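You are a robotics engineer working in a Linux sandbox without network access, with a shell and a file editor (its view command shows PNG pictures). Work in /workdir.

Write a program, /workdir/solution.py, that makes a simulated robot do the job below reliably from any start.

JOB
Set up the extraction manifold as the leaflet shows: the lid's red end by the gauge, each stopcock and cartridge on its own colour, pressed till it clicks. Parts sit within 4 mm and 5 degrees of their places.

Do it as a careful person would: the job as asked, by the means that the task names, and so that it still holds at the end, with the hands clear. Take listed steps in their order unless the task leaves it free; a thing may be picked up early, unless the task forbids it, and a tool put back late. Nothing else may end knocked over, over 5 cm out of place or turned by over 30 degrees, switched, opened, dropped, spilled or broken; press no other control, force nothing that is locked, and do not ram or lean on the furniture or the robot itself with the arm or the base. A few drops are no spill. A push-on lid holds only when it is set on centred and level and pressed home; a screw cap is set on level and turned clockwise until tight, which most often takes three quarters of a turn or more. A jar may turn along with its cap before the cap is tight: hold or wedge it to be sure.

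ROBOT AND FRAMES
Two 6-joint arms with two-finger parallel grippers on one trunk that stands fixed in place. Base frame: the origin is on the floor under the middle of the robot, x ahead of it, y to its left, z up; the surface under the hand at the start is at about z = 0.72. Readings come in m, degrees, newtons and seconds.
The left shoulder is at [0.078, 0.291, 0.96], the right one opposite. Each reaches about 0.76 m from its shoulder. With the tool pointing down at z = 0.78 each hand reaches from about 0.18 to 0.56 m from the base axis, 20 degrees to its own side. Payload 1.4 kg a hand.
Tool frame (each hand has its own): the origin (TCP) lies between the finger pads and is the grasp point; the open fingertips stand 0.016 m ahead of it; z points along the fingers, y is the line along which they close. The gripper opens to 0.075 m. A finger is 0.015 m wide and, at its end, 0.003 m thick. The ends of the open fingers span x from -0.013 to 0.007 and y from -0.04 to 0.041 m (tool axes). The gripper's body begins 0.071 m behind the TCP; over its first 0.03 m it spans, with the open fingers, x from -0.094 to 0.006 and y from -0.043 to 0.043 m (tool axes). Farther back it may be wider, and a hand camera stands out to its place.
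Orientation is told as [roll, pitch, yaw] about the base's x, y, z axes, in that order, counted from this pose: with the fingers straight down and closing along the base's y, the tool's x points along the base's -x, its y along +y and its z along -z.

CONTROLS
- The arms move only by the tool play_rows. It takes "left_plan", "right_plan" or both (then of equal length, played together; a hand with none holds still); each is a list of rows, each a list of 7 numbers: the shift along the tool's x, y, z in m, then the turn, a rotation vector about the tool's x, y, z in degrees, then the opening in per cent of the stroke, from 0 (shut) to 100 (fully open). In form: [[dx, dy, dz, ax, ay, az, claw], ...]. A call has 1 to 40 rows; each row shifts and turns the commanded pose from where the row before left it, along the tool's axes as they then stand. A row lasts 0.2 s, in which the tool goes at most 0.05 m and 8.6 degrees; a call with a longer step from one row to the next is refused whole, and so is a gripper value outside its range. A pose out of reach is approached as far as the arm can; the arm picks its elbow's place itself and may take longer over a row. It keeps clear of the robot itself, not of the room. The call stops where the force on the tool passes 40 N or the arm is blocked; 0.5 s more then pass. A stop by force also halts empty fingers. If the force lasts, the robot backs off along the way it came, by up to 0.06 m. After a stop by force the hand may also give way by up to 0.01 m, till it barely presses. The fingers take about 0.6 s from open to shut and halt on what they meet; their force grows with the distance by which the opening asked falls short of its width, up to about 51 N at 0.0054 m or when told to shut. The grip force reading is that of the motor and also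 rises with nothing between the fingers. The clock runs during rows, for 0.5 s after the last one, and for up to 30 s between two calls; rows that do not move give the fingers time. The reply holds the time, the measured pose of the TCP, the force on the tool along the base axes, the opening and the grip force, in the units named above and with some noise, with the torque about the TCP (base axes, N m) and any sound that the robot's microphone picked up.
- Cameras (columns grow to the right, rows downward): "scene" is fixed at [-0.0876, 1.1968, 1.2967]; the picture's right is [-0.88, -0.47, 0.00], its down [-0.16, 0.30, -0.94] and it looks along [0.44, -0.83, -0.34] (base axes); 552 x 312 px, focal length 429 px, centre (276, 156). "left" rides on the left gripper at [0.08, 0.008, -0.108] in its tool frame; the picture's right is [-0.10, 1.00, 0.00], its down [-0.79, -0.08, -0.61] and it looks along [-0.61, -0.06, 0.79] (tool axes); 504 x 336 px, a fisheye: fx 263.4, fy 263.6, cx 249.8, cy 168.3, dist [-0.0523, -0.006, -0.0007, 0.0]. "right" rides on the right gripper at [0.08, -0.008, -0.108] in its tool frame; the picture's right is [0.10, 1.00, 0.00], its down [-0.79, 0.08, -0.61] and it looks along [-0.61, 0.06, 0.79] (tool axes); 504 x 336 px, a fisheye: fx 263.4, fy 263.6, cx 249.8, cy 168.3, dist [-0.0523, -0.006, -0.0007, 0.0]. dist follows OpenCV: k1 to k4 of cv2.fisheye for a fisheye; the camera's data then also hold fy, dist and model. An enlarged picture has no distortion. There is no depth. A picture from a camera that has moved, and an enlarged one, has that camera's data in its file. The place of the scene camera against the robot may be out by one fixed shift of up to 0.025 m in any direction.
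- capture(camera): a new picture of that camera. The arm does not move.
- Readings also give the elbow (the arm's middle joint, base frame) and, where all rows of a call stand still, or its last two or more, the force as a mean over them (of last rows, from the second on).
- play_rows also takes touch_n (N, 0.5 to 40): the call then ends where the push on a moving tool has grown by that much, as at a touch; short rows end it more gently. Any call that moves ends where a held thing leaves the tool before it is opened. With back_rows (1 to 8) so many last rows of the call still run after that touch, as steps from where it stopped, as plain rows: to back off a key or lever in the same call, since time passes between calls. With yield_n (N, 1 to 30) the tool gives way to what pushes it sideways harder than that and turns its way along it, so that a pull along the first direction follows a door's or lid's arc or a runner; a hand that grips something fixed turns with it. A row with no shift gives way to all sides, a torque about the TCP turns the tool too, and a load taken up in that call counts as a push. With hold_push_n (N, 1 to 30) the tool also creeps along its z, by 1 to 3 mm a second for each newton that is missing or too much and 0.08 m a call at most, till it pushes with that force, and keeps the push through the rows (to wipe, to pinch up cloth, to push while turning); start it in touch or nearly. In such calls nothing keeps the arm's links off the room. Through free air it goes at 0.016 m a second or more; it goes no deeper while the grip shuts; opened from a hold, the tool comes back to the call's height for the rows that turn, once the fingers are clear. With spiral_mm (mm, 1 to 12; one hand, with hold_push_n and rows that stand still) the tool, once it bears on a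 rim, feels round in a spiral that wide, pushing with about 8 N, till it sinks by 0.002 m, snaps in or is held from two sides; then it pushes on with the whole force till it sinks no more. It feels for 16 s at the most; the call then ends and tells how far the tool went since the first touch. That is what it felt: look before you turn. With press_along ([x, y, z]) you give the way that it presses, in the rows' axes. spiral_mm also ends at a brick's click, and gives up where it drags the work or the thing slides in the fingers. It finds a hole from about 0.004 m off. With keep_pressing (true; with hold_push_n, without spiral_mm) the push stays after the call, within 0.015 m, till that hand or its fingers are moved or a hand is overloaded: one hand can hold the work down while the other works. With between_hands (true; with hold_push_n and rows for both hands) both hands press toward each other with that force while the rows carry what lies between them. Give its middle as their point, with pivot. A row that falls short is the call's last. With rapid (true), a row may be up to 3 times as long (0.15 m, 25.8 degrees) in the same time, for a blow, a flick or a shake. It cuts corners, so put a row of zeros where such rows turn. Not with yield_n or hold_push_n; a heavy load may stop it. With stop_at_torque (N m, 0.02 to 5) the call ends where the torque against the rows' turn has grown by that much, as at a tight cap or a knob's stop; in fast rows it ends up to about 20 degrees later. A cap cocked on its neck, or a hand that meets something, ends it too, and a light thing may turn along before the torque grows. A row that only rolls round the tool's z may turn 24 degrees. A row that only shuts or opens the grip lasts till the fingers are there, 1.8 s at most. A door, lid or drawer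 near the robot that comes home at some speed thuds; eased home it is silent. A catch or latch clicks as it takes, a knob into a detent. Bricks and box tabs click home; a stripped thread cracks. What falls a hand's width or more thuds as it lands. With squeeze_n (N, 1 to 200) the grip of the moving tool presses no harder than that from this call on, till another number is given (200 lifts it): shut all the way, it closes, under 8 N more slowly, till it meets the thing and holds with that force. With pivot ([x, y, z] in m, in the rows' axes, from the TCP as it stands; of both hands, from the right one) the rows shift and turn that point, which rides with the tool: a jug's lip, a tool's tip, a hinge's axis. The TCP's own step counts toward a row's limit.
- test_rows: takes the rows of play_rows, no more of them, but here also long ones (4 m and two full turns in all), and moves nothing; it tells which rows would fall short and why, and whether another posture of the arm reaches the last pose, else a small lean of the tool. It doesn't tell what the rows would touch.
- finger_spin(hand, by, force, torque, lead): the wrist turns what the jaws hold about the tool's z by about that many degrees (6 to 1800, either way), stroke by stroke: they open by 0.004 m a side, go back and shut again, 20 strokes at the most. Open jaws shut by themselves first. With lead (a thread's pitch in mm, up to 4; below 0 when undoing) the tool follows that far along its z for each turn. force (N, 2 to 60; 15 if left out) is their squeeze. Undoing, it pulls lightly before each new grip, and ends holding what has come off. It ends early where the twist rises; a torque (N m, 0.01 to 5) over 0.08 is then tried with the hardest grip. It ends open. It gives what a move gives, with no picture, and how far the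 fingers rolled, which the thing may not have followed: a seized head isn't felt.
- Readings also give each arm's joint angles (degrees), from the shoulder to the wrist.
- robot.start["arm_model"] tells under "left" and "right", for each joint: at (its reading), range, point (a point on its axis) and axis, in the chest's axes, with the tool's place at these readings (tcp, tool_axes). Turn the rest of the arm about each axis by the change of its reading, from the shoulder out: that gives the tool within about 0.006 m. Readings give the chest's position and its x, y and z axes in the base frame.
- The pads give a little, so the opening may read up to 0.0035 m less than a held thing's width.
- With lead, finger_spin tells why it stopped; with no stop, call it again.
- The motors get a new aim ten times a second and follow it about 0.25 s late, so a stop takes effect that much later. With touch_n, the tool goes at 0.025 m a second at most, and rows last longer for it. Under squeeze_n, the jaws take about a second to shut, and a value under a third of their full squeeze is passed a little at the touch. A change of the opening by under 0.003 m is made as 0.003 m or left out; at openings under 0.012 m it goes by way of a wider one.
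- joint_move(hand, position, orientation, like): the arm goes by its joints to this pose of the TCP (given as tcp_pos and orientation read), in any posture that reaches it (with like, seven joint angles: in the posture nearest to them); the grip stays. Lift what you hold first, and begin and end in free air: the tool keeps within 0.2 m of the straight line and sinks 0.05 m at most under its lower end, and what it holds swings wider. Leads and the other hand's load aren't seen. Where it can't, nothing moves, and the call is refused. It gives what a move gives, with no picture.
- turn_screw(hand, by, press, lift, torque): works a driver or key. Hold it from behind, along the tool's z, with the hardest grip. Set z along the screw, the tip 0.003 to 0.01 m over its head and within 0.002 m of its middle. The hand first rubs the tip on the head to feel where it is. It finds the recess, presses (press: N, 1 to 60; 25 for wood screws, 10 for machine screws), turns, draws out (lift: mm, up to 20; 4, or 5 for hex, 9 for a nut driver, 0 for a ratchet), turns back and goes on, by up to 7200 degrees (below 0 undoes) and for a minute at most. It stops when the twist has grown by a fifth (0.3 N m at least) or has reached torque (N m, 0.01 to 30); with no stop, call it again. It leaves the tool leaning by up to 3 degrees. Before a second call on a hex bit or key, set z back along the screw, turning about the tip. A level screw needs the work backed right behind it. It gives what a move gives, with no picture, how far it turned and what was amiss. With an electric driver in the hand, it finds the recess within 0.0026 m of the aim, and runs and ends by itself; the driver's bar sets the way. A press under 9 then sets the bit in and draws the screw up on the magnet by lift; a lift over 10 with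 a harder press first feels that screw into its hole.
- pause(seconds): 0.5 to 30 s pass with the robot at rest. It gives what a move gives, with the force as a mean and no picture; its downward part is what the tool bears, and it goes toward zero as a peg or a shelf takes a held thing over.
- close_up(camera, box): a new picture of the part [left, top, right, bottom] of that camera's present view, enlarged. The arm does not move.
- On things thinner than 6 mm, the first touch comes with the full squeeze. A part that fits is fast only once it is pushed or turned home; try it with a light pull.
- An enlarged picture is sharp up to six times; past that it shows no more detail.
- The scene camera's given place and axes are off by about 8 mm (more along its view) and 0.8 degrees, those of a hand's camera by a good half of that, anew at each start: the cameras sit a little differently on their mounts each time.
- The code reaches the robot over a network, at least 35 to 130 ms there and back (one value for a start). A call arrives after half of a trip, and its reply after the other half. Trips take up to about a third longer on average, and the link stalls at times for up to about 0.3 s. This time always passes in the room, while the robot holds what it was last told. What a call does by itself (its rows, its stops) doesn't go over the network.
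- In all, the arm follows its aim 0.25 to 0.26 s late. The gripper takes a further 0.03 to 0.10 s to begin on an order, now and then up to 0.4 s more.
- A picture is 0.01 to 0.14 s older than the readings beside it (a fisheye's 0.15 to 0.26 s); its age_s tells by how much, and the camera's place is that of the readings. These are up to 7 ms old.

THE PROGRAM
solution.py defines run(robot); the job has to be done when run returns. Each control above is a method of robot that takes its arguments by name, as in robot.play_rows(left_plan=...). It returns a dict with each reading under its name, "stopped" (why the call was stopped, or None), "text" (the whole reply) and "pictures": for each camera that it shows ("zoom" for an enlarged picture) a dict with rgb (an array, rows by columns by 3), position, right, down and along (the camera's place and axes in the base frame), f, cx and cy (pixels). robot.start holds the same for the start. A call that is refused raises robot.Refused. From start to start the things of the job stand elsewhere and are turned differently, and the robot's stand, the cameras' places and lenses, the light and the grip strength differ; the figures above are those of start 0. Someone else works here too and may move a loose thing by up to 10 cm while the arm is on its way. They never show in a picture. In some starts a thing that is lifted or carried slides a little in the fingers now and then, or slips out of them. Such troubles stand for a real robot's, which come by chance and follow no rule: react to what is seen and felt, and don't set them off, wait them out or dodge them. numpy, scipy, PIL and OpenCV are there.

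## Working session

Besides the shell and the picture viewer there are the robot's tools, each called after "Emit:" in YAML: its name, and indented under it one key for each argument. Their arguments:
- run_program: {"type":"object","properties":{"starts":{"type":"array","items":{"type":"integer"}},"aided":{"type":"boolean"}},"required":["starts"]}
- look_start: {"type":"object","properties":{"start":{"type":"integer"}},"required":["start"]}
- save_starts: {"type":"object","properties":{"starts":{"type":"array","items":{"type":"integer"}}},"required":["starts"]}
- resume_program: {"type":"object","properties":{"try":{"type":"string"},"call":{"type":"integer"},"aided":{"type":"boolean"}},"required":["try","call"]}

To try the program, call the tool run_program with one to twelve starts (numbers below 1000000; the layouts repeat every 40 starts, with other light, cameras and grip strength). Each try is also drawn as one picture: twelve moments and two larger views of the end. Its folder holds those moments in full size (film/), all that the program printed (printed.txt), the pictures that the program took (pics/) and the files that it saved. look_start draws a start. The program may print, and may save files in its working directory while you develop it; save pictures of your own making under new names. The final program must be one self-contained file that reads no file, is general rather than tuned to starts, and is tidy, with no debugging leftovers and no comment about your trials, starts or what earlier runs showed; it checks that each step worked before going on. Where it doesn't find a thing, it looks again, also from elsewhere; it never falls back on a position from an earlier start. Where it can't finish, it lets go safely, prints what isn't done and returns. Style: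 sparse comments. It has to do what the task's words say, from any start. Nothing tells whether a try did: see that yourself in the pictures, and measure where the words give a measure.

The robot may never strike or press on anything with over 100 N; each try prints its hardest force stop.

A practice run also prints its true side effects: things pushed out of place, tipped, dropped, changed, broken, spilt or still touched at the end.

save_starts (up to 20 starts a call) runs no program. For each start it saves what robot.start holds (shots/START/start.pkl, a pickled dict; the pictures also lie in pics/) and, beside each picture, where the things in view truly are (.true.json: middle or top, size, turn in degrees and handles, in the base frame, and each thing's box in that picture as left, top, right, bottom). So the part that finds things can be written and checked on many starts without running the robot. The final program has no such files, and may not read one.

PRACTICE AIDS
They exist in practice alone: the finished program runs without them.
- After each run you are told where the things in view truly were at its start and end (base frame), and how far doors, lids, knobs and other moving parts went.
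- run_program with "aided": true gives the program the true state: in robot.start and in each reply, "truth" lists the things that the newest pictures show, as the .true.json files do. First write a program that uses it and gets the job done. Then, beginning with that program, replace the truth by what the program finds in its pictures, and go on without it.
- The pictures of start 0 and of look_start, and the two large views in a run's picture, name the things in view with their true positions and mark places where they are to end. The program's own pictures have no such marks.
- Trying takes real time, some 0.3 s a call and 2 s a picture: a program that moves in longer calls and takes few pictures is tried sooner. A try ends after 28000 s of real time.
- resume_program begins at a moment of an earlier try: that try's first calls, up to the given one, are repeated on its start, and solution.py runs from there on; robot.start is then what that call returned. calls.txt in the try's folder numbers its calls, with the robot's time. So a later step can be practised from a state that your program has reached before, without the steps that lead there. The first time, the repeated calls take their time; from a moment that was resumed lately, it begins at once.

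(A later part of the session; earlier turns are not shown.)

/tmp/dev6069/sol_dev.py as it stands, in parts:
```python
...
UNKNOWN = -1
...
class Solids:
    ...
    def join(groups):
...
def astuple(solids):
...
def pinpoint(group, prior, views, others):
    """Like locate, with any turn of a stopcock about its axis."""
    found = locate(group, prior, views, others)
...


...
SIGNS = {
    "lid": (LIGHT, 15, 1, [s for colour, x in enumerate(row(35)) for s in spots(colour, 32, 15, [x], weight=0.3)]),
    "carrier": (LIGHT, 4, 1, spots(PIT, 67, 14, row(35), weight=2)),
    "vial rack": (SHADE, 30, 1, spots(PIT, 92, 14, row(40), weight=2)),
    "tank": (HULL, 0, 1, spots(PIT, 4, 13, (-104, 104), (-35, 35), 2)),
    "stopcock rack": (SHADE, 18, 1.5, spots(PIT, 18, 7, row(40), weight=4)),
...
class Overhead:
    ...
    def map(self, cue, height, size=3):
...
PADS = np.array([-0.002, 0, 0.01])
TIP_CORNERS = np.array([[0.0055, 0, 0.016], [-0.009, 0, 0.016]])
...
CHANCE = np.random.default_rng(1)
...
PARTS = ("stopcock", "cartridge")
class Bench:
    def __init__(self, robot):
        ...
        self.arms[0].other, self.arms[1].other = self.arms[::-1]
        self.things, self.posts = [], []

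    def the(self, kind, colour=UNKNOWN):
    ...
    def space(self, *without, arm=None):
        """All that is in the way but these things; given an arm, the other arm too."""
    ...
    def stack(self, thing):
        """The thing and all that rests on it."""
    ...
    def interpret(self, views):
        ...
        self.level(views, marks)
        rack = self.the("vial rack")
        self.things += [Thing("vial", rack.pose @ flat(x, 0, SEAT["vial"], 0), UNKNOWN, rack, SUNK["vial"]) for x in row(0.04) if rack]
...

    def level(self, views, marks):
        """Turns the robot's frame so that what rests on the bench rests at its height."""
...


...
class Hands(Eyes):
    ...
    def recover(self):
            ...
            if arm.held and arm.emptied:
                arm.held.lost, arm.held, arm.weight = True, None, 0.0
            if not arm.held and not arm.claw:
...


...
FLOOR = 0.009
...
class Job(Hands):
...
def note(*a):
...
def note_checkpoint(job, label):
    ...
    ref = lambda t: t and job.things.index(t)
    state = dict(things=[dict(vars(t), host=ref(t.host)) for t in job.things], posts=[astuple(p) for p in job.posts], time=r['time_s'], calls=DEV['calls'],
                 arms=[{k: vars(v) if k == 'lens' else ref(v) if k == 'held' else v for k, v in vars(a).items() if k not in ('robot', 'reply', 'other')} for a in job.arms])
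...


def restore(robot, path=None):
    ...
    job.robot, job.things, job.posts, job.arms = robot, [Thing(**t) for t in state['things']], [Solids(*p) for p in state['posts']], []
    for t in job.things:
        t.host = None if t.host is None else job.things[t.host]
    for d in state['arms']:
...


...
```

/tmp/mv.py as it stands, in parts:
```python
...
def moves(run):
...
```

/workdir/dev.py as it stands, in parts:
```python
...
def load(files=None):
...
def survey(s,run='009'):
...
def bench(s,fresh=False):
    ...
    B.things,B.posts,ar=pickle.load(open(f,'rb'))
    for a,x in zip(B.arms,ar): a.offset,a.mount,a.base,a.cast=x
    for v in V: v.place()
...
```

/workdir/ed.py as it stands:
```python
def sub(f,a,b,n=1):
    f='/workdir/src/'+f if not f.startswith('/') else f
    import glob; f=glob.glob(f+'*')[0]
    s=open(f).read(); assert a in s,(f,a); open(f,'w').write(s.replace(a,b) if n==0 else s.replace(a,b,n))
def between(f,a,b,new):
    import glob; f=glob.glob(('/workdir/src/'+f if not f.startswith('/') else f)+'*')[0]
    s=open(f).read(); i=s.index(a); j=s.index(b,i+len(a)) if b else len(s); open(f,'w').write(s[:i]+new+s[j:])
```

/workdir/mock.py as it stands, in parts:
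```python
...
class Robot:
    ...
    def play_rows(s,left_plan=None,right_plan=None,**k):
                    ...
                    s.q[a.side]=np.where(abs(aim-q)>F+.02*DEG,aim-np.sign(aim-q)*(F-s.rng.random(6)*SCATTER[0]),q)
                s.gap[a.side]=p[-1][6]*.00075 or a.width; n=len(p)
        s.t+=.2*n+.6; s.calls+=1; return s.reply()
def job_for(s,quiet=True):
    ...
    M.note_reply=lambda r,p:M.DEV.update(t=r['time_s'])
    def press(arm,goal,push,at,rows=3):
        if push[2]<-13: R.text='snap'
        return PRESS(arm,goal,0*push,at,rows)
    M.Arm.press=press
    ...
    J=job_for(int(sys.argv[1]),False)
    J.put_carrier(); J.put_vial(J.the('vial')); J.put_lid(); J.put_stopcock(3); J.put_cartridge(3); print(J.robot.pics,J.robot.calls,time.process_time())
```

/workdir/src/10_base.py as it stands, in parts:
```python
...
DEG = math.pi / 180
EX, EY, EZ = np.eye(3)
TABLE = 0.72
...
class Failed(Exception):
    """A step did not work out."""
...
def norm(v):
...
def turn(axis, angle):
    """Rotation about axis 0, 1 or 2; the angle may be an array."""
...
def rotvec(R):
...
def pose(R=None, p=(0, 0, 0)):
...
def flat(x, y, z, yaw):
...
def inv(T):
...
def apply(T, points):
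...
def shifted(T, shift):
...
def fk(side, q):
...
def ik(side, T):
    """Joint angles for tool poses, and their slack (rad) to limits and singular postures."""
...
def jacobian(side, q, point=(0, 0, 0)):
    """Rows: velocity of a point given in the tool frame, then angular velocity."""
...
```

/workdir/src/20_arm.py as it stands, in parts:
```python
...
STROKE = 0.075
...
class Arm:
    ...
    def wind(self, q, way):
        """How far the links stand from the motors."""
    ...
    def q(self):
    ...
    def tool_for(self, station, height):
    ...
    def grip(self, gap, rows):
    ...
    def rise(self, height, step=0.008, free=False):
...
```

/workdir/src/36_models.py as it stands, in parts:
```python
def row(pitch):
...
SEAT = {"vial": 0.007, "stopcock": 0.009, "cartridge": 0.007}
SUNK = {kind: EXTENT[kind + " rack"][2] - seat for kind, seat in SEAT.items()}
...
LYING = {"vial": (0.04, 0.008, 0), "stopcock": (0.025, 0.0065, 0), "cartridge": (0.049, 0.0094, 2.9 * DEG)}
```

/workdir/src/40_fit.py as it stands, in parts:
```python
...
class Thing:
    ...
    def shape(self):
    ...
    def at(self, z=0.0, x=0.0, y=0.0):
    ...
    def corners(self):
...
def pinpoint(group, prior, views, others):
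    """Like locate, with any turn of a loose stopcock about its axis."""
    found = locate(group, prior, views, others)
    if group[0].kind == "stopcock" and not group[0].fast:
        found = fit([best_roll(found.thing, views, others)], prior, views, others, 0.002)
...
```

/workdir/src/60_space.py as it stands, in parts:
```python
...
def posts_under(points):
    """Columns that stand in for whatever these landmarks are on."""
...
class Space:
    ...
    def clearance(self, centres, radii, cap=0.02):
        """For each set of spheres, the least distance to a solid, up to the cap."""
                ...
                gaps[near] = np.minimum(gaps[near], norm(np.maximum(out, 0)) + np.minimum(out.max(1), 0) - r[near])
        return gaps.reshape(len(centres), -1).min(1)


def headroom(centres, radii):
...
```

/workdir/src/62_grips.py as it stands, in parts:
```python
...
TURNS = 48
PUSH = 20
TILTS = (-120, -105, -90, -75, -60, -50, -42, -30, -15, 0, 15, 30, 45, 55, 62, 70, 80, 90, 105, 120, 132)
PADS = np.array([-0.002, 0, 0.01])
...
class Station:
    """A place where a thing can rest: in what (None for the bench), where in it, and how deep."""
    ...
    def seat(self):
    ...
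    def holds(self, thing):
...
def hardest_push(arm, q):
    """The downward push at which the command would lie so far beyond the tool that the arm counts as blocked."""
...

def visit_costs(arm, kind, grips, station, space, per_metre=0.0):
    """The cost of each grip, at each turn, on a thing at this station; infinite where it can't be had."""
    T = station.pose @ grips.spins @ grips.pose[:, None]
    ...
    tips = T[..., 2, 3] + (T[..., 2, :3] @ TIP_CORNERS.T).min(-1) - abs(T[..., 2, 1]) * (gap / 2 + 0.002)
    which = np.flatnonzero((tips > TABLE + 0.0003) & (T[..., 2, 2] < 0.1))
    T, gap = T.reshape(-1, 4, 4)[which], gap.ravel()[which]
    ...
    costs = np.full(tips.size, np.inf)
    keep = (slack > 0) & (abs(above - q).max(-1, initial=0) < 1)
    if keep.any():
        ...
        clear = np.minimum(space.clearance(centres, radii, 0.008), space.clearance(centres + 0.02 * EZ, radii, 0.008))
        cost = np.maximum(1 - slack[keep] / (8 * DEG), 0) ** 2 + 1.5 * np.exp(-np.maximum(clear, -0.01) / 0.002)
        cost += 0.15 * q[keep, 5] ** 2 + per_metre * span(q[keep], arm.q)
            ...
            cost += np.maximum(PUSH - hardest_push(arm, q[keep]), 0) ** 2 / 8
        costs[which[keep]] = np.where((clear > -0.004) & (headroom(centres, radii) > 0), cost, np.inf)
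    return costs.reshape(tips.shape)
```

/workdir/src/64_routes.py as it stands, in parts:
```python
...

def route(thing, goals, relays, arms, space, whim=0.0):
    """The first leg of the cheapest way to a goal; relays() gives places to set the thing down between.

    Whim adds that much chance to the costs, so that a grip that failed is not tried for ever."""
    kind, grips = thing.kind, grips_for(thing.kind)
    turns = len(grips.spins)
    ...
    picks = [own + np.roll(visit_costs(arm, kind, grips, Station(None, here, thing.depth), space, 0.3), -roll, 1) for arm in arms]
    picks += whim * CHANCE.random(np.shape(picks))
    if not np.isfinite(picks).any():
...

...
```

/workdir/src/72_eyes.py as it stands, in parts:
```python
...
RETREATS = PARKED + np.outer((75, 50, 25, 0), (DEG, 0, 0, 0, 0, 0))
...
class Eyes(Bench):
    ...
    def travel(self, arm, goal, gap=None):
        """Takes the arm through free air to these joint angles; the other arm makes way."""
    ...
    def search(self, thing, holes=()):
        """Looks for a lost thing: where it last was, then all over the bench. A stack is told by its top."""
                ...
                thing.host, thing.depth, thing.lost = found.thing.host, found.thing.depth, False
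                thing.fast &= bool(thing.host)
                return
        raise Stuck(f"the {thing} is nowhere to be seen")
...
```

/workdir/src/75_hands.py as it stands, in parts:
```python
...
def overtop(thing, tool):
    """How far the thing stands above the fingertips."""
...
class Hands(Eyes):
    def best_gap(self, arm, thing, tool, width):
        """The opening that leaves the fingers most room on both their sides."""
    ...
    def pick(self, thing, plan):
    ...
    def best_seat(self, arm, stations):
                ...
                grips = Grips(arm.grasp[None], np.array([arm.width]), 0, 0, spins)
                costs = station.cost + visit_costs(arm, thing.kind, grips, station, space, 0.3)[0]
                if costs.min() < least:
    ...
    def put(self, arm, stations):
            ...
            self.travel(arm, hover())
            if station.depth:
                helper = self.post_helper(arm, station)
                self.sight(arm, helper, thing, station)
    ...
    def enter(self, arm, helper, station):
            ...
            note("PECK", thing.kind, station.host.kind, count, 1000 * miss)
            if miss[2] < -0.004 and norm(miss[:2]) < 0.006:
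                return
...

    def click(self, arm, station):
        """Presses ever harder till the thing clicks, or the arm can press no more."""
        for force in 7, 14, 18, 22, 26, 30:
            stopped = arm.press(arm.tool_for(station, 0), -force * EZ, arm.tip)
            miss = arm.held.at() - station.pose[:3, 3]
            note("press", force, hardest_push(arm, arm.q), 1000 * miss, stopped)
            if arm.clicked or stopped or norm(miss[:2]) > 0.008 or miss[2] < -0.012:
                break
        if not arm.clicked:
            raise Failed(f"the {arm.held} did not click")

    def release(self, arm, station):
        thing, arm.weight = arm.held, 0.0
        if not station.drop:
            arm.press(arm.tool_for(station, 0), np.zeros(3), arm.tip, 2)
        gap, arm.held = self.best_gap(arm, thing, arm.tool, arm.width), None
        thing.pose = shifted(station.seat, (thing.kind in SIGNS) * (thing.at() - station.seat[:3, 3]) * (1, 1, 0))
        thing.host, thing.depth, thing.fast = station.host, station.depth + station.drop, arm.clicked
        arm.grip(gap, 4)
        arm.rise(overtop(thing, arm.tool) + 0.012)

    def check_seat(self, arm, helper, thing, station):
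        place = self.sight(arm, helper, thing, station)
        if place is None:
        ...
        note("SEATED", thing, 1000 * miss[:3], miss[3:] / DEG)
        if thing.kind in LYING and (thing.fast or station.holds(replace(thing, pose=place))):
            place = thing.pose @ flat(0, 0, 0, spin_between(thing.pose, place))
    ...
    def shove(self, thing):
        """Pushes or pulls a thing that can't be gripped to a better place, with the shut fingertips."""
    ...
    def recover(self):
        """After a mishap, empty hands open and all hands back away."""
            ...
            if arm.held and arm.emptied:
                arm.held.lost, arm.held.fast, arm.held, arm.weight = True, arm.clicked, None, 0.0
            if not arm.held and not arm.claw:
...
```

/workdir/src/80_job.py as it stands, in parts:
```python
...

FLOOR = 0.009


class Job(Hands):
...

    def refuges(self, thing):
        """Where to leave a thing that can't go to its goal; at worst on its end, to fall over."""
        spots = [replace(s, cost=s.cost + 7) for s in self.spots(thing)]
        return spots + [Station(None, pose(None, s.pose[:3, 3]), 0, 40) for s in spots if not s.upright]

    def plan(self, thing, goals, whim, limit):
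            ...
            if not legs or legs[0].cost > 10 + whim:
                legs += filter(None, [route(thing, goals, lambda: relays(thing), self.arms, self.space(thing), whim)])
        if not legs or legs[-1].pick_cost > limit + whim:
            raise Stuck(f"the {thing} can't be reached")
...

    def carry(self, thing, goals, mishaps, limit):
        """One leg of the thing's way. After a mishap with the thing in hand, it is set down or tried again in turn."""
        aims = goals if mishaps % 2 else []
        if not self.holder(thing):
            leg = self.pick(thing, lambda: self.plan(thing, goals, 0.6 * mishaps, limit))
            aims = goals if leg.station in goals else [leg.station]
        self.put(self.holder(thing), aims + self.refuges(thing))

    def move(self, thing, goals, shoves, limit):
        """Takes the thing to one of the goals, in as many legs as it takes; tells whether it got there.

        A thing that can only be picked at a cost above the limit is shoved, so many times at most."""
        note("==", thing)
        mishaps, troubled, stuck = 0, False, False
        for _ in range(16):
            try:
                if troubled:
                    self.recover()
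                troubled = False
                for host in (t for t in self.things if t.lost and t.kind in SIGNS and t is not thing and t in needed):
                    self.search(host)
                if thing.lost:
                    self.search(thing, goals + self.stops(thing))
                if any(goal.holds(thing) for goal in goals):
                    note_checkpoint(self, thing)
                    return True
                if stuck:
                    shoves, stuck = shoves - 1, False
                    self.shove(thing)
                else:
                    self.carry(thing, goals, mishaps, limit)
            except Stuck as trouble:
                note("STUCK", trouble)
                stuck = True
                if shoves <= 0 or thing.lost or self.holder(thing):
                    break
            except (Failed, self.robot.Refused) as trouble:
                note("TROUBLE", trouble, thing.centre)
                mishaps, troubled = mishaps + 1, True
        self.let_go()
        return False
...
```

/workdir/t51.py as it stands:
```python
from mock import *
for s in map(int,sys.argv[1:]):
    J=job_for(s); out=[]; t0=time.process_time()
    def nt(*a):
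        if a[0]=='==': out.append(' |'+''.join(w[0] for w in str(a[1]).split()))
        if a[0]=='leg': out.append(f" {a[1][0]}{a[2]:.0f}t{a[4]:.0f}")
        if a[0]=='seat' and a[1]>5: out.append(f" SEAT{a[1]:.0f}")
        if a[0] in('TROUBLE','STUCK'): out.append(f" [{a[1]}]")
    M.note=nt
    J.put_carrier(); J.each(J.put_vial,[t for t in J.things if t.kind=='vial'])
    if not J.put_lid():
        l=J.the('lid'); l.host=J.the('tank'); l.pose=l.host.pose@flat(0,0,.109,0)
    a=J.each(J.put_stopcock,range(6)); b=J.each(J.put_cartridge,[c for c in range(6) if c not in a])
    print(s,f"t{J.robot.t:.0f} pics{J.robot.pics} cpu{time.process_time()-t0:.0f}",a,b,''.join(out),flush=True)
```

```bash
cd /workdir && cat > /tmp/e2.py <<'E'
from ed import *
between('80','    def carry(self','','''    def carry(self, thing, goals, mishaps, limit):
        """One leg of the thing's way. After a mishap with the thing in hand, it is tried again or set down in turn."""
        aims = goals if mishaps % 2 else []
        if not self.holder(thing):
            leg = self.pick(thing, lambda: self.plan(thing, goals, 0.6 * mishaps, limit))
            aims = goals if leg.station in goals else [leg.station]
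        self.put(self.holder(thing), aims + self.refuges(thing))

    def catch_up(self, thing, goals):
        """Finds the thing again, and whatever else has to be known to move it."""
        for host in [t for t in self.things if t.lost and t.kind in SIGNS and t is not thing]:
            with suppress(Stuck):
                self.search(host)
            for t in self.stack(host):
                t.lost = False
        if thing.lost:
            self.search(thing, goals + self.stops(thing))

    def move(self, thing, shoves, limit):
        """Takes the thing to its place, in as many legs as it takes; tells whether it got there.

        Where all its grips cost more than the limit it is shoved first, so many times at most."""
        note("==", thing, shoves, limit)
        goals, mishaps, troubled, stuck = self.goals(thing), 0, False, False
        for _ in range(10 + 2 * shoves):
            try:
                if troubled:
                    self.recover()
                troubled = False
                self.catch_up(thing, goals)
                if any(goal.holds(thing) for goal in goals):
                    note_checkpoint(self, thing)
                    return True
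                if stuck:
                    self.shove(thing)
                    shoves, stuck = shoves - 1, False
                else:
                    self.carry(thing, goals, mishaps, limit)
            except Stuck as trouble:
                note("STUCK", trouble)
                if stuck or not shoves or thing.lost:
                    break
                stuck = True
            except (Failed, self.robot.Refused) as trouble:
                note("TROUBLE", trouble, thing.centre)
                mishaps, troubled, stuck = mishaps + 1, True, False
        self.let_go()
        return any(goal.holds(thing) for goal in goals)

    def let_go(self):
        """Sets down whatever is still held; at worst right where it is."""
        for last in False, False, True:
            with suppress(Failed, self.robot.Refused):
                self.recover()
                for arm in self.arms:
                    if arm.held and last:
                        thing, arm.held = arm.held, None
                        arm.rise(TABLE + 0.002 - thing.corners[:, 2].min())
                        thing.lost, arm.weight = True, 0.0
                        self.recover()
                    elif arm.held:
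                        self.put(arm, self.refuges(arm.held))

    # -- the leaflet's steps

    def goals(self, thing):
        if thing.kind == "carrier":
            return [Station(self.found("tank"), flat(0, 0, FLOOR + drop, yaw), 0.118 - FLOOR - drop, 100 * drop, drop=drop)
                    for drop in (0, 0.01, 0.02, 0.03) for yaw in (0, math.pi)]
        if thing.kind == "vial":
            return self.vacant([Station(self.the("carrier"), flat(x, 0, 0.004, 0), 0.063) for x in row(0.035)], thing)[:2]
        if thing.kind == "lid":
            return [Station(self.the("tank"), flat(0, 0, 0.109, 0), 0.009)]
        if thing.kind == "stopcock":
            port = replace(self.port(thing.colour), cost=0, clicks=True)
            return [replace(port, free_turn=False), replace(port, cost=12)]
        return [Station(self.the("stopcock", thing.colour), flat(0, 0, 0.032, 0), 0.009, clicks=True)]

    def members(self, kind):
        if kind == "vial":
            self.found("vial rack")
            self.count_vials()
            return [t for t in self.things if t.kind == "vial"]
        return [self.need(kind, colour) for colour in (range(6) if kind in PARTS else [UNKNOWN])]

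    def place(self, things):
        """Brings all these things to their places, the easy ones first."""
        for shoves, daring in (0, 1), (0, 1), (4, 1.3), (3, 99):
            things = [t for t in things if not self.move(t, shoves, daring * (6 if t.kind in LYING else 2.6))]
        if things:
            raise Failed("not in place: " + ", ".join(map(str, things)))

    def park(self):
        self.let_go()
        for arm in self.arms:
            with suppress(Failed, self.robot.Refused):
                self.travel(arm, RETREATS[1], STROKE)


def run(robot):
    job, steps = Job(robot), list(STEPS)
    try:
        job.survey()
        while steps:
            job.place(job.members(steps[0]))
            steps.pop(0)
        print("The manifold is set up.")
    except (Failed, robot.Refused) as trouble:
        print(f"Stopped ({trouble}). Steps not done: {', '.join(steps)}.")
    job.park()
''')
sub('80','FLOOR = 0.009\n','STEPS = ("carrier", "vial", "lid", "stopcock", "cartridge")\nFLOOR = 0.009\n')
sub('80','''self.space(thing), whim)])
        if not legs or legs[-1].pick_cost > limit + whim:''','''self.space(thing), whim, limit)])
        if not legs:''')
sub('64','def route(thing, goals, relays, arms, space, whim=0.0):','def route(thing, goals, relays, arms, space, whim=0.0, limit=np.inf):')
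sub('64','''    picks += whim * CHANCE.random(np.shape(picks))''','''    picks = np.where(np.array(picks) < limit + whim, picks, np.inf) + whim * CHANCE.random(np.shape(picks))''')
sub('64','''is not tried for ever."""''','''is not tried for ever.
    The first pick may cost no more than the limit."""''')

between('70','        rack = self.the("vial rack")','    def level','''        self.count_vials()
        self.marks = marks[(marks > (0.24, -0.9, TABLE + 0.012)).all(1) & (marks < (0.95, 0.9, 1.05)).all(1)]
        self.fence()

    def count_vials(self):
        rack = self.the("vial rack")
        if rack and not self.the("vial"):
            self.things += [Thing("vial", rack.pose @ flat(x, 0, SEAT["vial"], 0), UNKNOWN, rack, SUNK["vial"]) for x in row(0.04)]

    def fence(self):
        """Landmarks that belong to none of the job's things are kept away from."""
        self.posts = []
        self.marks = self.marks[self.space().clearance(self.marks[:, None], np.zeros(1), 0.03) > 0.025]
        self.posts = posts_under(self.marks)

''')
sub('70','self.things, self.posts = [], []','self.things, self.posts, self.marks = [], [], np.zeros((0, 3))')
sub('60','''        return gaps.reshape(len(centres), -1).min(1)''','''        return gaps.reshape(centres.shape[:2]).min(1)''')
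sub('72','''                thing.fast &= bool(thing.host)
''','''                self.count_vials()
                self.fence()
''')
sub('80','''            self.count_vials()
''','')
sub('70','if rack and not self.the("vial"):','if rack and not rack.lost and not self.the("vial"):')

between('75','    def click','    def check_seat','''    def click(self, arm, station):
        """Presses ever harder till the thing clicks, or the arm can press no more."""
        with suppress(Failed):
            for force in 7, 14, 18, 22, 26, 30:
                stopped = arm.press(arm.tool_for(station, 0), -force * EZ, arm.tip)
                miss = arm.held.at() - station.pose[:3, 3]
                note("press", force, hardest_push(arm, arm.q), 1000 * miss, stopped)
                if arm.clicked or stopped or norm(miss[:2]) > 0.008 or miss[2] < -0.012:
                    break
        if not arm.clicked:
            raise Failed(f"the {arm.held} did not click")

    def release(self, arm, station):
        thing, arm.held, arm.weight = arm.held, None, 0.0
        slip = (thing.kind in SIGNS) * (thing.at() - station.seat[:3, 3]) * (1, 1, 0)
        thing.pose, thing.fast = shifted(station.seat, slip), arm.clicked
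        thing.host, thing.depth = station.host, station.depth + station.drop
        if not station.drop:
            arm.press(shifted(arm.tool_for(station, 0), slip), np.zeros(3), arm.tip, 2)
        arm.grip(self.best_gap(arm, thing, arm.tool, arm.width), 4)
        arm.rise(overtop(thing, arm.tool) + 0.012)

''')
sub('75','''        if station.depth:
            self.check_seat''','''        if station.depth and not thing.fast:
            self.check_seat''')
sub('75','(thing.fast or station.holds(replace(thing, pose=place)))','station.holds(replace(thing, pose=place))')
sub('75','arm.held.lost, arm.held.fast, arm.held, arm.weight = True, arm.clicked, None, 0.0','arm.held.lost, arm.held, arm.weight = True, None, 0.0')
sub('75','if miss[2] < -0.004 and norm(miss[:2]) < 0.006:','if arm.clicked or miss[2] < -0.004 and norm(miss[:2]) < 0.006:')
sub('40',''' and not group[0].fast:''',''':''')
sub('40','any turn of a loose stopcock','any turn of a stopcock')
sub('90',"posts=[astuple(p) for p in job.posts],","posts=[astuple(p) for p in job.posts], marks=job.marks,")
sub('90',"    for t in job.things:\n        t.host = None if","    job.marks = state.get('marks', np.array([p.pose[0, :3, 3] + (p.size[0, 2] - 0.01) * EZ for p in job.posts]))\n    for t in job.things:\n        t.host = None if")
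sub('/workdir/dev.py',"    for a,x in zip(B.arms,ar)","    B.marks=np.array([p.pose[0,:3,3]+(p.size[0,2]-.01)*EZ for p in B.posts]).reshape(-1,3)\n    for a,x in zip(B.arms,ar)")
sub('/workdir/mock.py',"J.put_carrier(); J.put_vial(J.the('vial')); J.put_lid(); J.put_stopcock(3); J.put_cartridge(3);","[J.place(J.members(k)[3:4] or J.members(k)) for k in STEPS];")
sub('/workdir/mock.py',"    def press(arm,goal,push,at,rows=3):\n        if push[2]<-13: R.text='snap'\n","    def search(thing,holes=()): thing.lost=False; M.note('SEARCH')\n    J.search=search\n    def press(arm,goal,push,at,rows=3):\n        if push[2]<-13: R.text='snap'\n")
open('/workdir/t51.py','w').write('''from mock import *
for s in map(int,sys.argv[1:]):
    J=job_for(s); out=[]; t0=time.process_time()
    def nt(*a):
        n=len(out)
        if a[0]=='==': out.append(' |'+''.join(w[0] for w in str(a[1]).split()))
        if a[0]=='leg': out.append(f" {a[1][0]}{a[2]:.0f}t{a[4]:.0f}")
        if a[0]=='seat' and a[1]>5: out.append(f" SEAT{a[1]:.0f}")
        if a[0]=='press' and a[1]==7: out.append(f"P{a[2]:.0f}")
        if a[0]=='shoved': out.append(f" SHOVE{a[2]*1000:.0f}")
        if a[0]=='STUCK': out.append("?")
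        if a[0]=='TROUBLE' and out.count(f" [{a[1]}]")<2: out.append(f" [{a[1]}]")
    M.note=nt
    try:
        for k in STEPS: J.place(J.members(k))
        J.park()
    except Failed as e: out.append(f" FAILED {e}")
    print(s,f"t{J.robot.t:.0f} pics{J.robot.pics} cpu{time.process_time()-t0:.0f}",''.join(out),flush=True)
''')
E
PYTHONPATH=/workdir python3 /tmp/e2.py && (timeout 280 python3 t51.py 1 8 > /tmp/a.txt 2>&1 & timeout 280 python3 t51.py 9 0 > /tmp/b.txt 2>&1; wait; tail -n 12 /tmp/a.txt /tmp/b.txt)
```

```text
==> /tmp/a.txt <==
1 t5257 pics1061 cpu150  |c l1t10 |v l0t-0 |v l0t-0 |v l0t-0 |v l0t15 |v l0t15 |v l0t30 |l? |l? |l? SHOVE65 r3t55 |rs r8t90 l1t30P18 |os l10t-180 [the orange stopcock can't be set down with this grip] [the orange stopcock can't be set down with this grip] |ys r5t70 l0t15P29 |gs l5t62 [the green stopcock can't be set down with this grip] [the green stopcock can't be set down with this grip] |bs l6t90 [the blue stopcock did not go in] [the blue stopcock can't be set down with this grip] [the blue stopcock can't be set down with this grip] |ps r5t62 [the purple stopcock can't be set down with this grip] [the purple stopcock can't be set down with this grip] |os r5t55 l0t-0P28 [the orange stopcock did not click]P28 [the orange stopcock did not click] SEAT8 l0t-0P28P28 SEAT8 l0t-0P28P28 SEAT8 |gs r5t-30 l0t-0P28 [the green stopcock did not click]P28 [the green stopcock did not click] SEAT8 l0t-0P28P28 SEAT8 l0t-0P28P28 SEAT8 |bs l1t45P28 [the blue stopcock did not click]P28 [the blue stopcock did not click] SEAT8 l1t30P28P27 SEAT8 l1t15P27P28 SEAT8 l0t15P27 SEAT8 |ps r4t45 l1t-0P28 [the purple stopcock did not click]P28 [the purple stopcock did not click] SEAT8 l1t15P27P28 SEAT8 l1t30P27P28 SEAT8 |os l0t-0P28P28 SEAT8 l0t-0P28P28 SEAT8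 l0t-0P28P28 SEAT8 l0t-0P28P28 SEAT8 l0t-0P27P28 SEAT8 l1t15P27P28 SEAT8 |gs l0t-0P28P28 SEAT8 l0t-0P27P28 SEAT8 l0t-0P28P28 SEAT8 l0t-0P28P28 SEAT8 l0t-0P28P28 SEAT8 l1t-0P28P28 SEAT8 |bs l0t-0P28P28 SEAT8 l0t-0P28P28 SEAT8 l0t-0P28P28 SEAT8 l1t-0P28P28 SEAT8 l0t-0P28P28 SEAT8 l0t-0P28P28 SEAT8 |ps l0t15P28P28 SEAT8 l0t-0P28P28 SEAT8 l0t-0P28P28 SEAT8 l0t-0P27P28 SEAT8 l0t-0P28P28 SEAT8 l1t-0P28P28 SEAT8 |os l0t15P28P27 SEAT8 l1t15P28P28 SEAT8 l1t30P28P27 SEAT8 l0t30P28P27 SEAT8 l1t30P27P27 SEAT8 l1t15P28 SEAT8 |gs l0t-0P28P28 SEAT8 l0t-0P28P28 SEAT8 l0t-0P28P28 SEAT8 l1t-0P28P28 SEAT8 l0t-0P28P28 SEAT8 l1t-0P28 SEAT8 |bs l0t-0P28P28 SEAT8 l0t-0P28P28 SEAT8 l0t-0P28P28 SEAT8 l0t-0P28P28 SEAT8 l1t-0P28P28 SEAT8 l0t-0P28 SEAT8 |ps l0t-0P28P28 SEAT8 l0t-0P28P28 SEAT8 l0t-0P28P28 SEAT8 l0t-0P28P28 SEAT8 l1t15P28P28 SEAT8 l0t-0P28 SEAT8 FAILED not in place: orange stopcock, green stopcock, blue stopcock, purple stopcock
8 t2019 pics460 cpu98  |c l8t10 l5t55 |v r0t45 |v l0t30 |v r0t30 |v r0t45 |v r0t45 |v l4t-0 r0t30 |l? |l? |l? SHOVE65 r14t40 l9t-20 l3t55 |rs r14t-180 [the red stopcock can't be set down with this grip] [the red stopcock can't be set down with this grip] |os r10t70 r5t45 SEAT5P14 |ys r7t30 SEAT6P14 |gs? |bs r15t-180 [the blue stopcock can't be set down with this grip] [the blue stopcock can't be set down with this grip] |ps r11t70 l9t70 SEAT7 l9t70 SEAT8 l8t45 SEAT7P13 |rs r8t55 r8t-30 SEAT7P14 |gs? |bs r14t62 l9t45 SEAT8 l9t45 SEAT8 l9t45 SEAT8 l9t45 SEAT8 l9t45 SEAT8 l9t45 SEAT8 l9t45 SEAT8 l9t45 SEAT8 l9t45 SEAT8 |gs? SHOVE50 r14t70 l12t45 r8t30 SEAT7P13 |bs l9t45 SEAT8 l9t45 SEAT8 l9t45 SEAT8 l9t45 SEAT8 l9t45 SEAT8 l9t45 SEAT8 l9t45 SEAT8 l9t45 SEAT8 l9t45 SEAT8 l9t45 SEAT8 l9t45 SEAT8 l9t45 SEAT8 l9t45 SEAT8 l9t45 SEAT8 l9t45 SEAT8 l9t45 SEAT8 l9t45 SEAT8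 l9t45 SEAT8 |bs l9t45 SEAT8 l9t45 SEAT8 l9t45 SEAT8 l9t45 SEAT8 l9t45 SEAT8 l9t45 SEAT8 l9t45 SEAT8 l9t45 SEAT8 l9t45 SEAT8 l9t45 SEAT8 l9t45 SEAT8 l9t45 SEAT8 l9t45 SEAT8 l9t45 SEAT8 l9t45 SEAT8 l9t45 SEAT8 FAILED not in place: blue stopcock

==> /tmp/b.txt <==
9 t2134 pics461 cpu83  |c l3t40 |v r0t30 |v r0t30 |v r0t30 |v r0t30 |v l0t30 |v r1t45 |l? |l? |l? SHOVE65 r2t30 |rs r8t70 l1t30P17 |os l8t90 l3t30 SEAT8 l3t30 SEAT8 l3t30 SEAT8 l3t30 SEAT8 l3t30 SEAT8 l3t30 SEAT8 l3t30 SEAT8 l3t30 SEAT8 l3t30 SEAT8 |ys r7t80 r5t55P14 |gs r9t90 r1t30P20 |bs r9t132 [the blue stopcock can't be set down with this grip] [the blue stopcock can't be set down with this grip] |ps r0t15P24 |os l3t30 SEAT8 l3t30 SEAT8 l3t30 SEAT8 l3t30 SEAT8 l3t30 SEAT8 l3t30 SEAT8 l3t30 SEAT8 l3t30 SEAT8 l3t30 SEAT8 l3t30 SEAT8 |bs r5t55 r1t30P21 |os l3t30 SEAT8 l3t30 SEAT8 l3t30 SEAT8 l3t30 SEAT8 l3t30 SEAT8 l3t30 SEAT8 l3t30 SEAT8 l3t30 SEAT8 l3t30 SEAT8 l3t30 SEAT8 l3t30 SEAT8 l3t30 SEAT8 l3t30 SEAT8 l3t30 SEAT8 l3t30 SEAT8 l3t30 SEAT8 l3t30 SEAT8 l3t30P16 |rc r8t-60 [the red cartridge can't be set down with this grip] SEAT10P12 |oc r14t-90 [the orange cartridge can't be set down with this grip] [the orange cartridge can't be set down with this grip] |yc r8t62 SEAT6P14 |gc r6t-50 SEAT5P14 |bc r4t-30P15 |pc r7t90 [the purple cartridge can't be set down with this grip] SEAT11P11 |oc r11t-50 SEAT9 r11t-50 SEAT7 r11t-50 SEAT9 r11t-50 SEAT7 r11t-50 SEAT9 r11t-50 SEAT9 r11t-50 SEAT7 r11t-50 SEAT9 SEAT40 l10t-50 SEAT7 l10t-50 SEAT16P11
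0 t1023 pics169 cpu53  |c l1t20 |v l0t-0 |v l0t15 |v l0t15 |v l0t30 |v l0t30 |v l0t30 |l r6t50 l1t20 |rs? |os l9t-180 [the orange stopcock can't be set down with this grip] [the orange stopcock can't be set down with this grip] |ys r6t70 l1t15P26 |gs l1t15P23 |bs r8t62 SEAT8 l5t55P15 |ps r17t-180 [the purple stopcock can't be set down with this grip] [the purple stopcock can't be set down with this grip] |rs? |os r6t90 l1t15P30 |ps r12t90 l7t30 SEAT6P13 |rs r15t105 [the red stopcock can't be set down with this grip] [the red stopcock can't be set down with this grip] |rs r5t80 l1t15P34 |rc l2t-42P18 |oc r6t105 [the orange cartridge can't be set down with this grip] [the orange cartridge can't be set down with this grip] |yc l2t-30P18 |gc r8t70 [the green cartridge can't be set down with this grip] SEAT15P9 |bc l8t-42 SEAT7P13 |pc l11t-42 SEAT7 l10t-60 SEAT10P12 |oc l5t-60P15
```

```bash
cd /workdir && cat > t63.py <<'E'
from dev import *
for run in sorted(glob.glob('runs/013_start*')):
    M=[]
    with open(run+'/moves.pkl','rb') as f:
        while True:
            try: M.append(pickle.load(f))
            except EOFError: break
    for m in M:
        if 'aims' not in m: continue
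        sd=m['side']; T=fk(sd,m['motor']); L=[inv(T)@fk(sd,a) for a in m['aims']]
        d=[norm(l[:3,3]) for l in L]; r=[norm(rotvec(l[:3,:3]))/DEG for l in L]
        if m['who']=='press' and (m['stopped'] or d[-1]>.07 or r[-1]>11):
            print(run[-3:],f"{m['t']:.0f}",sd[0],np.round(np.array(d)*1000),np.round(r,1),'J',np.round((m['aims'][-1]-m['motor'])/DEG),np.round(m['force']),(m['stopped'] or '')[:60])
E
python3 t63.py; grep -h -B1 -A1 "snap" runs/013_start*/log.txt | cut -c1-140 | head -30; grep -i -m3 "blocked" runs/013_start0/calls.txt runs/013_start2/log.txt | cut -c1-300
```

```text
rt0 308 r [33. 52. 71. 71.] [ 5.7  8.9 12.1 12.1] J [0. 2. 3. 7. 2. 1.] [4. 2. 7.] 
rt0 310 r [ 99. 126. 152. 152.] [17.3 21.9 26.4 26.4] J [-0.  5.  5. 17.  2.  1.] [2. 1. 2.] stopped in row 4 (right hand): the arm was blocked; the comm
rt0 314 r [ 77. 154. 228. 228.] [12.6 25.9 39.2 39.2] J [-0. 10.  5. 25.  3. -1.] [ 1. -0.  2.] stopped in row 7 (right hand): the arm was blocked; the comm
rt0 383 l [47. 62. 78. 78.] [ 8.1 10.8 13.6 13.6] J [-1.  6.  2.  5. -2. -0.] [-5.  2. 11.] 
rt0 385 l [80. 84. 88. 88.] [14.4 15.4 16.5 16.5] J [-1.  5.  4.  8. -3.  1.] [ 2.  1. 12.] 
t10 318 r [194. 310. 365. 365.] [ 31.6  78.7 117.7 117.7] J [  9.  31. -42. 146.  22. 104.] [-2. -4.  2.] stopped in row 14 (right hand): the held thing left the tool
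t10 467 l [26. 41. 57. 57.] [ 4.   8.4 12.9 12.9] J [-1.  1.  1. 11. -2. -1.] [ 3. -1.  3.] 
t10 469 l [ 79.  99. 118. 118.] [17.2 21.3 25.3 25.3] J [-1.  3.  3. 20. -2. -1.] [-0.  0.  2.] stopped in row 4 (left hand): the arm was blocked; the comma
t10 472 l [ 61. 122. 181. 181.] [12.2 24.6 37.1 37.1] J [-1.  5.  6. 26. -2. -1.] [ 0. -0.  2.] stopped in row 6 (left hand): the arm was blocked; the comma
t10 476 l [ 77. 153. 226. 226.] [15.6 31.  46.4 46.4] J [-1.  7.  7. 32. -1. -1.] [-1.  0.  3.] stopped in row 5 (left hand): the arm was blocked; the comma
t10 479 l [ 94. 185. 271. 271.] [19.3 38.3 57.2 57.2] J [-0.  8.  8. 40. -1. -1.] [-2.  0.  5.] stopped in row 6 (left hand): the arm was blocked; the comma
rt2 368 r [36. 62. 89. 89.] [ 5.5  9.7 13.9 13.9] J [0. 4. 3. 7. 1. 0.] [-1. -1. 10.] 
rt2 370 r [110. 131. 151. 151.] [18.  21.8 25.7 25.7] J [-0.  7.  3. 16.  0. -1.] [-0.  2.  1.] stopped in row 4 (right hand): the arm was blocked; the comm
rt7 442 l [93. 55. 55.] [ 14.7 130.1 130.1] J [-13.  -3.  37. -65. -43. 111.] [-4.  6.  6.] stopped in row 23 (left hand): the force on the tool passed 
rt7 446 l [49. 67. 67.] [19.4 79.9 79.9] J [ -6.   4.  21. -53. -33.  67.] [-3.  3.  1.] stopped in row 10 (left hand): the force on the tool passed 
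[310] press 14 [-1.94  1.79  0.46]
[314] SAYS heard: snap
[314] SAYS stops so far: 2
--
[383] press 14 [-3.87 -1.2  -3.22]
[385] SAYS heard: snap
[385] SAYS stops so far: 2
--
[315] PECK stopcock lid 0 [ 0.08  1.13 -9.67]
[318] SAYS heard: snap
[318] SAYS stops so far: 1
--
[368] press 7 [-1.59  0.31 -1.82]
[370] SAYS heard: snap
[370] SAYS stops so far: 1
runs/013_start2/log.txt:[370] SAYS stopped in row 4 (right hand): the arm was blocked; the commanded pose is now the measured one
```

```bash
cd /workdir && cat > /tmp/e3.py <<'E'
from ed import *
sub('62','PUSH = 20\n','PUSH = 16\n')
sub('62','def visit_costs(arm, kind, grips, station, space, per_metre=0.0):\n    """The cost of each grip, at each turn, on a thing at this station; infinite where it can\'t be had."""',
 'def visit_costs(arm, kind, grips, station, space, per_metre=0.0, grace=0.0):\n    """The cost of each grip, at each turn, on a thing at this station; infinite where it can\'t be had.\n\n    A grace of 1 waives the margins, for a thing that is already in hand."""')
sub('62','(tips > TABLE + 0.0003) & (T[..., 2, 2] < 0.1)','(tips > TABLE + 0.0003 - 0.005 * grace) & (T[..., 2, 2] < 0.1 + 0.2 * grace)')
sub('62','keep = (slack > 0) &','keep = (slack > -3.5 * DEG * grace) &')
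sub('62','cost = np.maximum(1 - slack[keep] / (8 * DEG), 0) ** 2 +','cost = 1.5 * np.maximum(1 - slack[keep] / (8 * DEG), 0) ** 2 +')
sub('62','np.where((clear > -0.004) & (headroom(centres, radii) > 0), cost, np.inf)','np.where((clear > -0.004 - 0.001 * grace) & (headroom(centres, radii) > -0.005 * grace), cost, np.inf)')
sub('75','visit_costs(arm, thing.kind, grips, station, space, 0.3)[0]','visit_costs(arm, thing.kind, grips, station, space, 0.3, 1)[0]')
sub('75','if arm.clicked or stopped or norm','if arm.clicked or "force" in (stopped or "") or norm')
sub('75','for force in 7, 14, 18, 22, 26, 30:','for force in 7, 14, 18, 23, 28:')
sub('75','till the thing clicks, or the arm can press no more.','till the thing clicks.')
sub('80','''    def refuges(self, thing):''','''    def refuges(self, thing, cost=0.0):''')
sub('80','replace(s, cost=s.cost + 7) for','replace(s, cost=s.cost + cost) for')
sub('80','s.pose[:3, 3]), 0, 40)','s.pose[:3, 3]), 0, cost + 30)')
sub('80','''        aims = goals if mishaps % 2 else []
''','''        aims, cost = goals if mishaps % 2 else [], 10
''')
sub('80','''            aims = goals if leg.station in goals else [leg.station]
        self.put(self.holder(thing), aims + self.refuges(thing))''','''            aims, cost = goals if leg.station in goals else [leg.station], leg.cost + 6
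        self.put(self.holder(thing), aims + self.refuges(thing, cost))''')
sub('/workdir/mock.py',"                s.gap[a.side]=","""                    q=s.q[a.side]; low=lambda:apply(a.fk(q+a.wind(q,a.way)),TIP_CORNERS)[:,2].min()-TABLE+.0005
                    if low()<0: q[1]-=low()/a.jacobian(q,PADS)[2,1]
                if abs(ik(a.side,s.T[a.side])[0]-a.aim).max()>.01 and len(p)<40: M.note('TROUBLE',f'DESYNC {a.side} {(a.aim/DEG).round()} {(ik(a.side,s.T[a.side])[0]/DEG).round()}')
                s.gap[a.side]=""")
sub('/workdir/t51.py',"''.join(out),flush","''.join(out)[:900],flush")
E
PYTHONPATH=/workdir python3 /tmp/e3.py && (timeout 280 python3 t51.py 1 8 > /tmp/a.txt 2>&1 & timeout 280 python3 t51.py 9 0 > /tmp/b.txt 2>&1; wait; tail -n 12 /tmp/a.txt /tmp/b.txt)
```

```text
==> /tmp/a.txt <==
1 t6678 pics1310 cpu169  |c l2t10 |v l0t-0 |v l0t-0 |v l0t-0 |v l0t15 |v l0t15 |v l0t30 |l? |l? |l? SHOVE65 r3t55 |rs r8t90 l0t30P17 |os l10t-180 r5t70 l0t30P23 |ys r9t70 r5t62 l1t15P31 [the yellow stopcock did not click]P31 [the yellow stopcock did not click] SEAT11 l1t-0P27P27 SEAT11 l1t-0P28P28 |gs l5t62 l0t-0P28 [the green stopcock did not click]P28 [the green stopcock did not click] SEAT11 l0t-0P28P28 SEAT11 l0t-0P27P28 SEAT11 |bs r7t-50 [DESYNC right [ 25. -88. 112.  77.  88.   1.] [-155.  -16.  119.  156.   92. -179.]] [DESYNC right [-64. -88. 114.  88.  90. -97.] [116. -18. 121. 144.  90.  83.]] [DESYNC right [-65. -88. 121.  88.  90.  82.] [115. -25. 127. 137.  90. -98.]] [the blue stopcock did not go in] SEAT10 r6t-50 l0t-0P28 [the blue stopcock did not click] SEAT11 l0t-0P28 [the blue stopcock did not click]P28 SEAT11 l1t15P27P27 |ps r5t62 l1t30P28 [the purple stopcock did not click]P28 [the purple s
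8 t1779 pics366 cpu99  |c l9t10 l5t55 |v r0t45 |v r0t45 |v r0t30 |v r0t45 |v r0t45 |v l0t30 |l? |l? |l? SHOVE65 r14t40 l9t-20 l3t55 |rs r10t90 l5t55 r1t30P15 |os r6t70 r2t45P13 |ys r2t45P13 |gs? |bs r9t-180 l8t70 l4t62P11 |ps r7t70 l3t45P13 |gs? |gs? SHOVE65 r8t70 l7t45 r3t45P12 |rc r3t-30P13 |oc r3t-42 [the orange cartridge did not go in] [the orange cartridge did not go in] [the orange cartridge can't be set down with this grip] [the orange cartridge can't be set down with this grip] |yc r4t-60P12 |gc r4t70P11 |bc r9t90 SEAT6 SEAT6P10 |pc r6t70 [the purple cartridge did not go in] [the purple cartridge did not go in] SEAT10 r5t70 SEAT10 l4t62P12 |oc r6t-60 r6t-60 r7t-60 r7t-60 [the orange cartridge keeps moving] r7t-60 r7t-60 r7t-60 [no free way for the arm] r7t-60 [no free way for the arm] r7t-60 r7t-60 r7t-60 r7t-60 r7t-60 r8t-60 r7t-60 |oc r7t-60 r7t-60 r7t-60 r7t-60 r7t-60 r7t-60 r7t-60 r7t-60 r7t-60 r7

==> /tmp/b.txt <==
9 t959 pics161 cpu27  |c l3t40 |v r0t30 |v r0t30 |v r0t30 |v r0t30 |v l0t30 |v r1t45 |l? |l? |l? SHOVE65 r2t30 |rs r7t70 l0t30P16 |os l6t90 l1t30P15 |ys r5t80 l5t45 r1t30P17 |gs r8t90 r1t45P16 |bs r8t-105 r2t-50P15 |ps r0t15P24 |rc r4t-60P12 |oc r8t-60P12 |yc r4t62P14 |gc r3t-50P14 |bc r1t-30P16 |pc r5t80P11
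0 t946 pics154 cpu32  |c l1t20 |v l0t-0 |v l0t15 |v l0t15 |v l0t30 |v l0t30 |v l0t30 |l r6t50 l1t20 |rs? |os l9t-180 r5t70 l1t15P30 |ys r6t70 l1t15P26 |gs l1t30P15 |bs r6t70 l2t62P14 |ps r11t90 l3t62P12 |rs? |rs? SHOVE35 r10t-180 r3t55P12 |rc l2t-50P16 |oc r9t80 SEAT5P10 |yc l2t-30P16 |gc r6t70 SEAT6P9 |bc l3t-42P13 |pc l5t-42P12
```

```bash
cd /workdir && cat > t64.py <<'E'
from mock import *
s=int(sys.argv[1]); J=job_for(s); L=[]
class Stop(Exception): pass
def nt(*a):
    L.append(' '.join(f"{x:.3g}" if isinstance(x,float) else str(x) for x in a)[:170])
    if a[0]=='TROUBLE': raise Stop
M.note=nt
def aims(arm,a): L.append(f"   send {sys._getframe(2).f_code.co_name}<{sys._getframe(3).f_code.co_name} {arm.side} n{len(a)} q {(arm.q/DEG).round(1)} -> {(a[-1]/DEG).round(1)}")
M.note_aims=aims
try:
    for k in STEPS: J.place(J.members(k))
except Stop: print('\n'.join(L[-int(sys.argv[2]):]))
E
(timeout 250 python3 t64.py 1 22 > /tmp/a.txt 2>&1 & timeout 250 python3 t64.py 8 16 > /tmp/b.txt 2>&1; wait; tail -n 30 /tmp/a.txt /tmp/b.txt)
```

```text
==> /tmp/a.txt <==
travel left 14 [ 16.69  35.97  70.89  71.45  87.81 -73.09]
arrived [-0.02 -0.06 -0.06 -0.14 -0.03 -0.01]
watch right 0.555
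   send nudge<take_aim left n2 q [ 16.7  35.9  70.8  71.3  87.8 -73.1] -> [ 16.3  37.3  69.4  71.8  77.1 -70.2]
   send nudge<take_aim left n2 q [ 16.9  35.9  70.8  69.1  76.8 -73.4] -> [ 15.   37.3  69.4  71.8  77.1 -59.2]
   send nudge<take_aim left n2 q [ 16.1  35.9  70.8  69.1  76.8 -63.4] -> [ 14.9  37.3  69.4  70.1  77.1 -59.2]
   send nudge<take_aim left n2 q [ 16.1  35.9  70.8  67.5  76.8 -63.4] -> [ 14.4  37.3  69.4  70.1  77.1 -49.2]
   send nudge<take_aim left n2 q [ 15.5  35.9  70.8  67.5  76.8 -53.3] -> [ 14.4  37.3  69.4  68.6  77.1 -49.2]
aimed 5 [-0.45 -0.37] [ 3.47 -3.7  61.75]
   send nudge<take_aim left n2 q [ 15.5  35.9  70.8  66.1  76.8 -53.3] -> [ 13.6  37.3  69.4  68.6  77.1 -38.8]
   send nudge<take_aim left n2 q [ 14.8  35.9  70.8  66.1  76.8 -42.9] -> [ 13.6  37.3  69.4  66.   77.1 -28.8]
   send nudge<take_aim left n2 q [ 14.8  35.9  70.8  63.4  76.8 -33. ] -> [ 11.6  37.3  69.4  67.6  74.9 -28.8]
   send nudge<take_aim left n2 q [ 12.8  35.9  70.8  63.8  74.4 -33. ] -> [ 11.6  37.3  69.4  67.6  78.6 -18. ]
   send nudge<take_aim left n2 q [ 12.8  35.9  70.8  63.9  76.7 -22.2] -> [ 11.6  37.3  69.4  65.   78.6 -14.4]
aimed 5 [0.17 2.62] [16.28 -7.15 24.85]
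   send follow<dip left n5 q [ 12.8  35.9  70.8  62.6  76.7 -18.6] -> [ 11.7  40.   69.8  65.3  78.2 -14.6]
dipped [-1.22 -2.37 -4.79]
   send follow<glide left n2 q [ 12.8  38.7  70.8  62.5  76.7 -18.6] -> [ 11.8  40.2  72.3  63.7  78.  -14.8]
PECK stopcock lid 0 [ -0.91  -2.42 -11.27]
   send press<press left n4 q [ 12.5  39.   71.9  61.1  76.7 -18.3] -> [ 16.3  36.2  72.9  73.4  89.8 -70.2]
press 7 30.9 [ 1.13 42.3   4.6 ] None
TROUBLE the yellow stopcock did not click [0.47 0.21 0.88]

==> /tmp/b.txt <==
dipped [-308.95  -88.67   -4.72]
   send follow<glide right n2 q [ 35.5  -7.4 122.6  61.7  97.3  -0. ] -> [ 36.3  -6.3 123.9  57.5  97.8   3.9]
PECK cartridge stopcock 9 [-309.06  -88.77  -10.75]
   send follow<dip right n5 q [ 35.5  -7.  123.8  60.3  97.3  -0. ] -> [ 36.3 -12.8 123.4  57.8  97.8   3.9]
aimed 0 [306.38  91.83] [-54.2   10.83  94.13]
   send follow<dip right n4 q [ 35.5 -12.5 123.8  60.3  97.3  -0. ] -> [ 36.3  -8.  123.2  57.9  97.8   3.9]
dipped [-307.38  -87.55   -4.4 ]
   send follow<glide right n2 q [ 35.5  -8.8 123.8  60.3  97.3  -0. ] -> [ 36.3  -7.7 125.1  55.9  97.8   3.9]
PECK cartridge stopcock 10 [-307.74  -87.83  -10.9 ]
   send follow<dip right n5 q [ 35.5  -8.5 125.1  58.8  97.3  -0. ] -> [ 36.3 -14.2 124.7  56.2  97.8   3.9]
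aimed 0 [305.04  80.86] [-56.07  10.97  93.73]
   send follow<dip right n4 q [ 35.5 -13.9 125.1  58.8  97.3  -0. ] -> [ 36.3  -9.5 124.5  56.4  97.8   3.9]
dipped [-305.96  -86.54   -4.14]
   send follow<glide right n2 q [ 35.5 -10.4 125.1  58.8  97.3  -0. ] -> [ 36.3  -9.3 126.5  54.3  97.8   3.9]
PECK cartridge stopcock 11 [-305.89  -86.51  -10.71]
TROUBLE the orange cartridge did not go in [ 0.24 -0.2   0.91]
```

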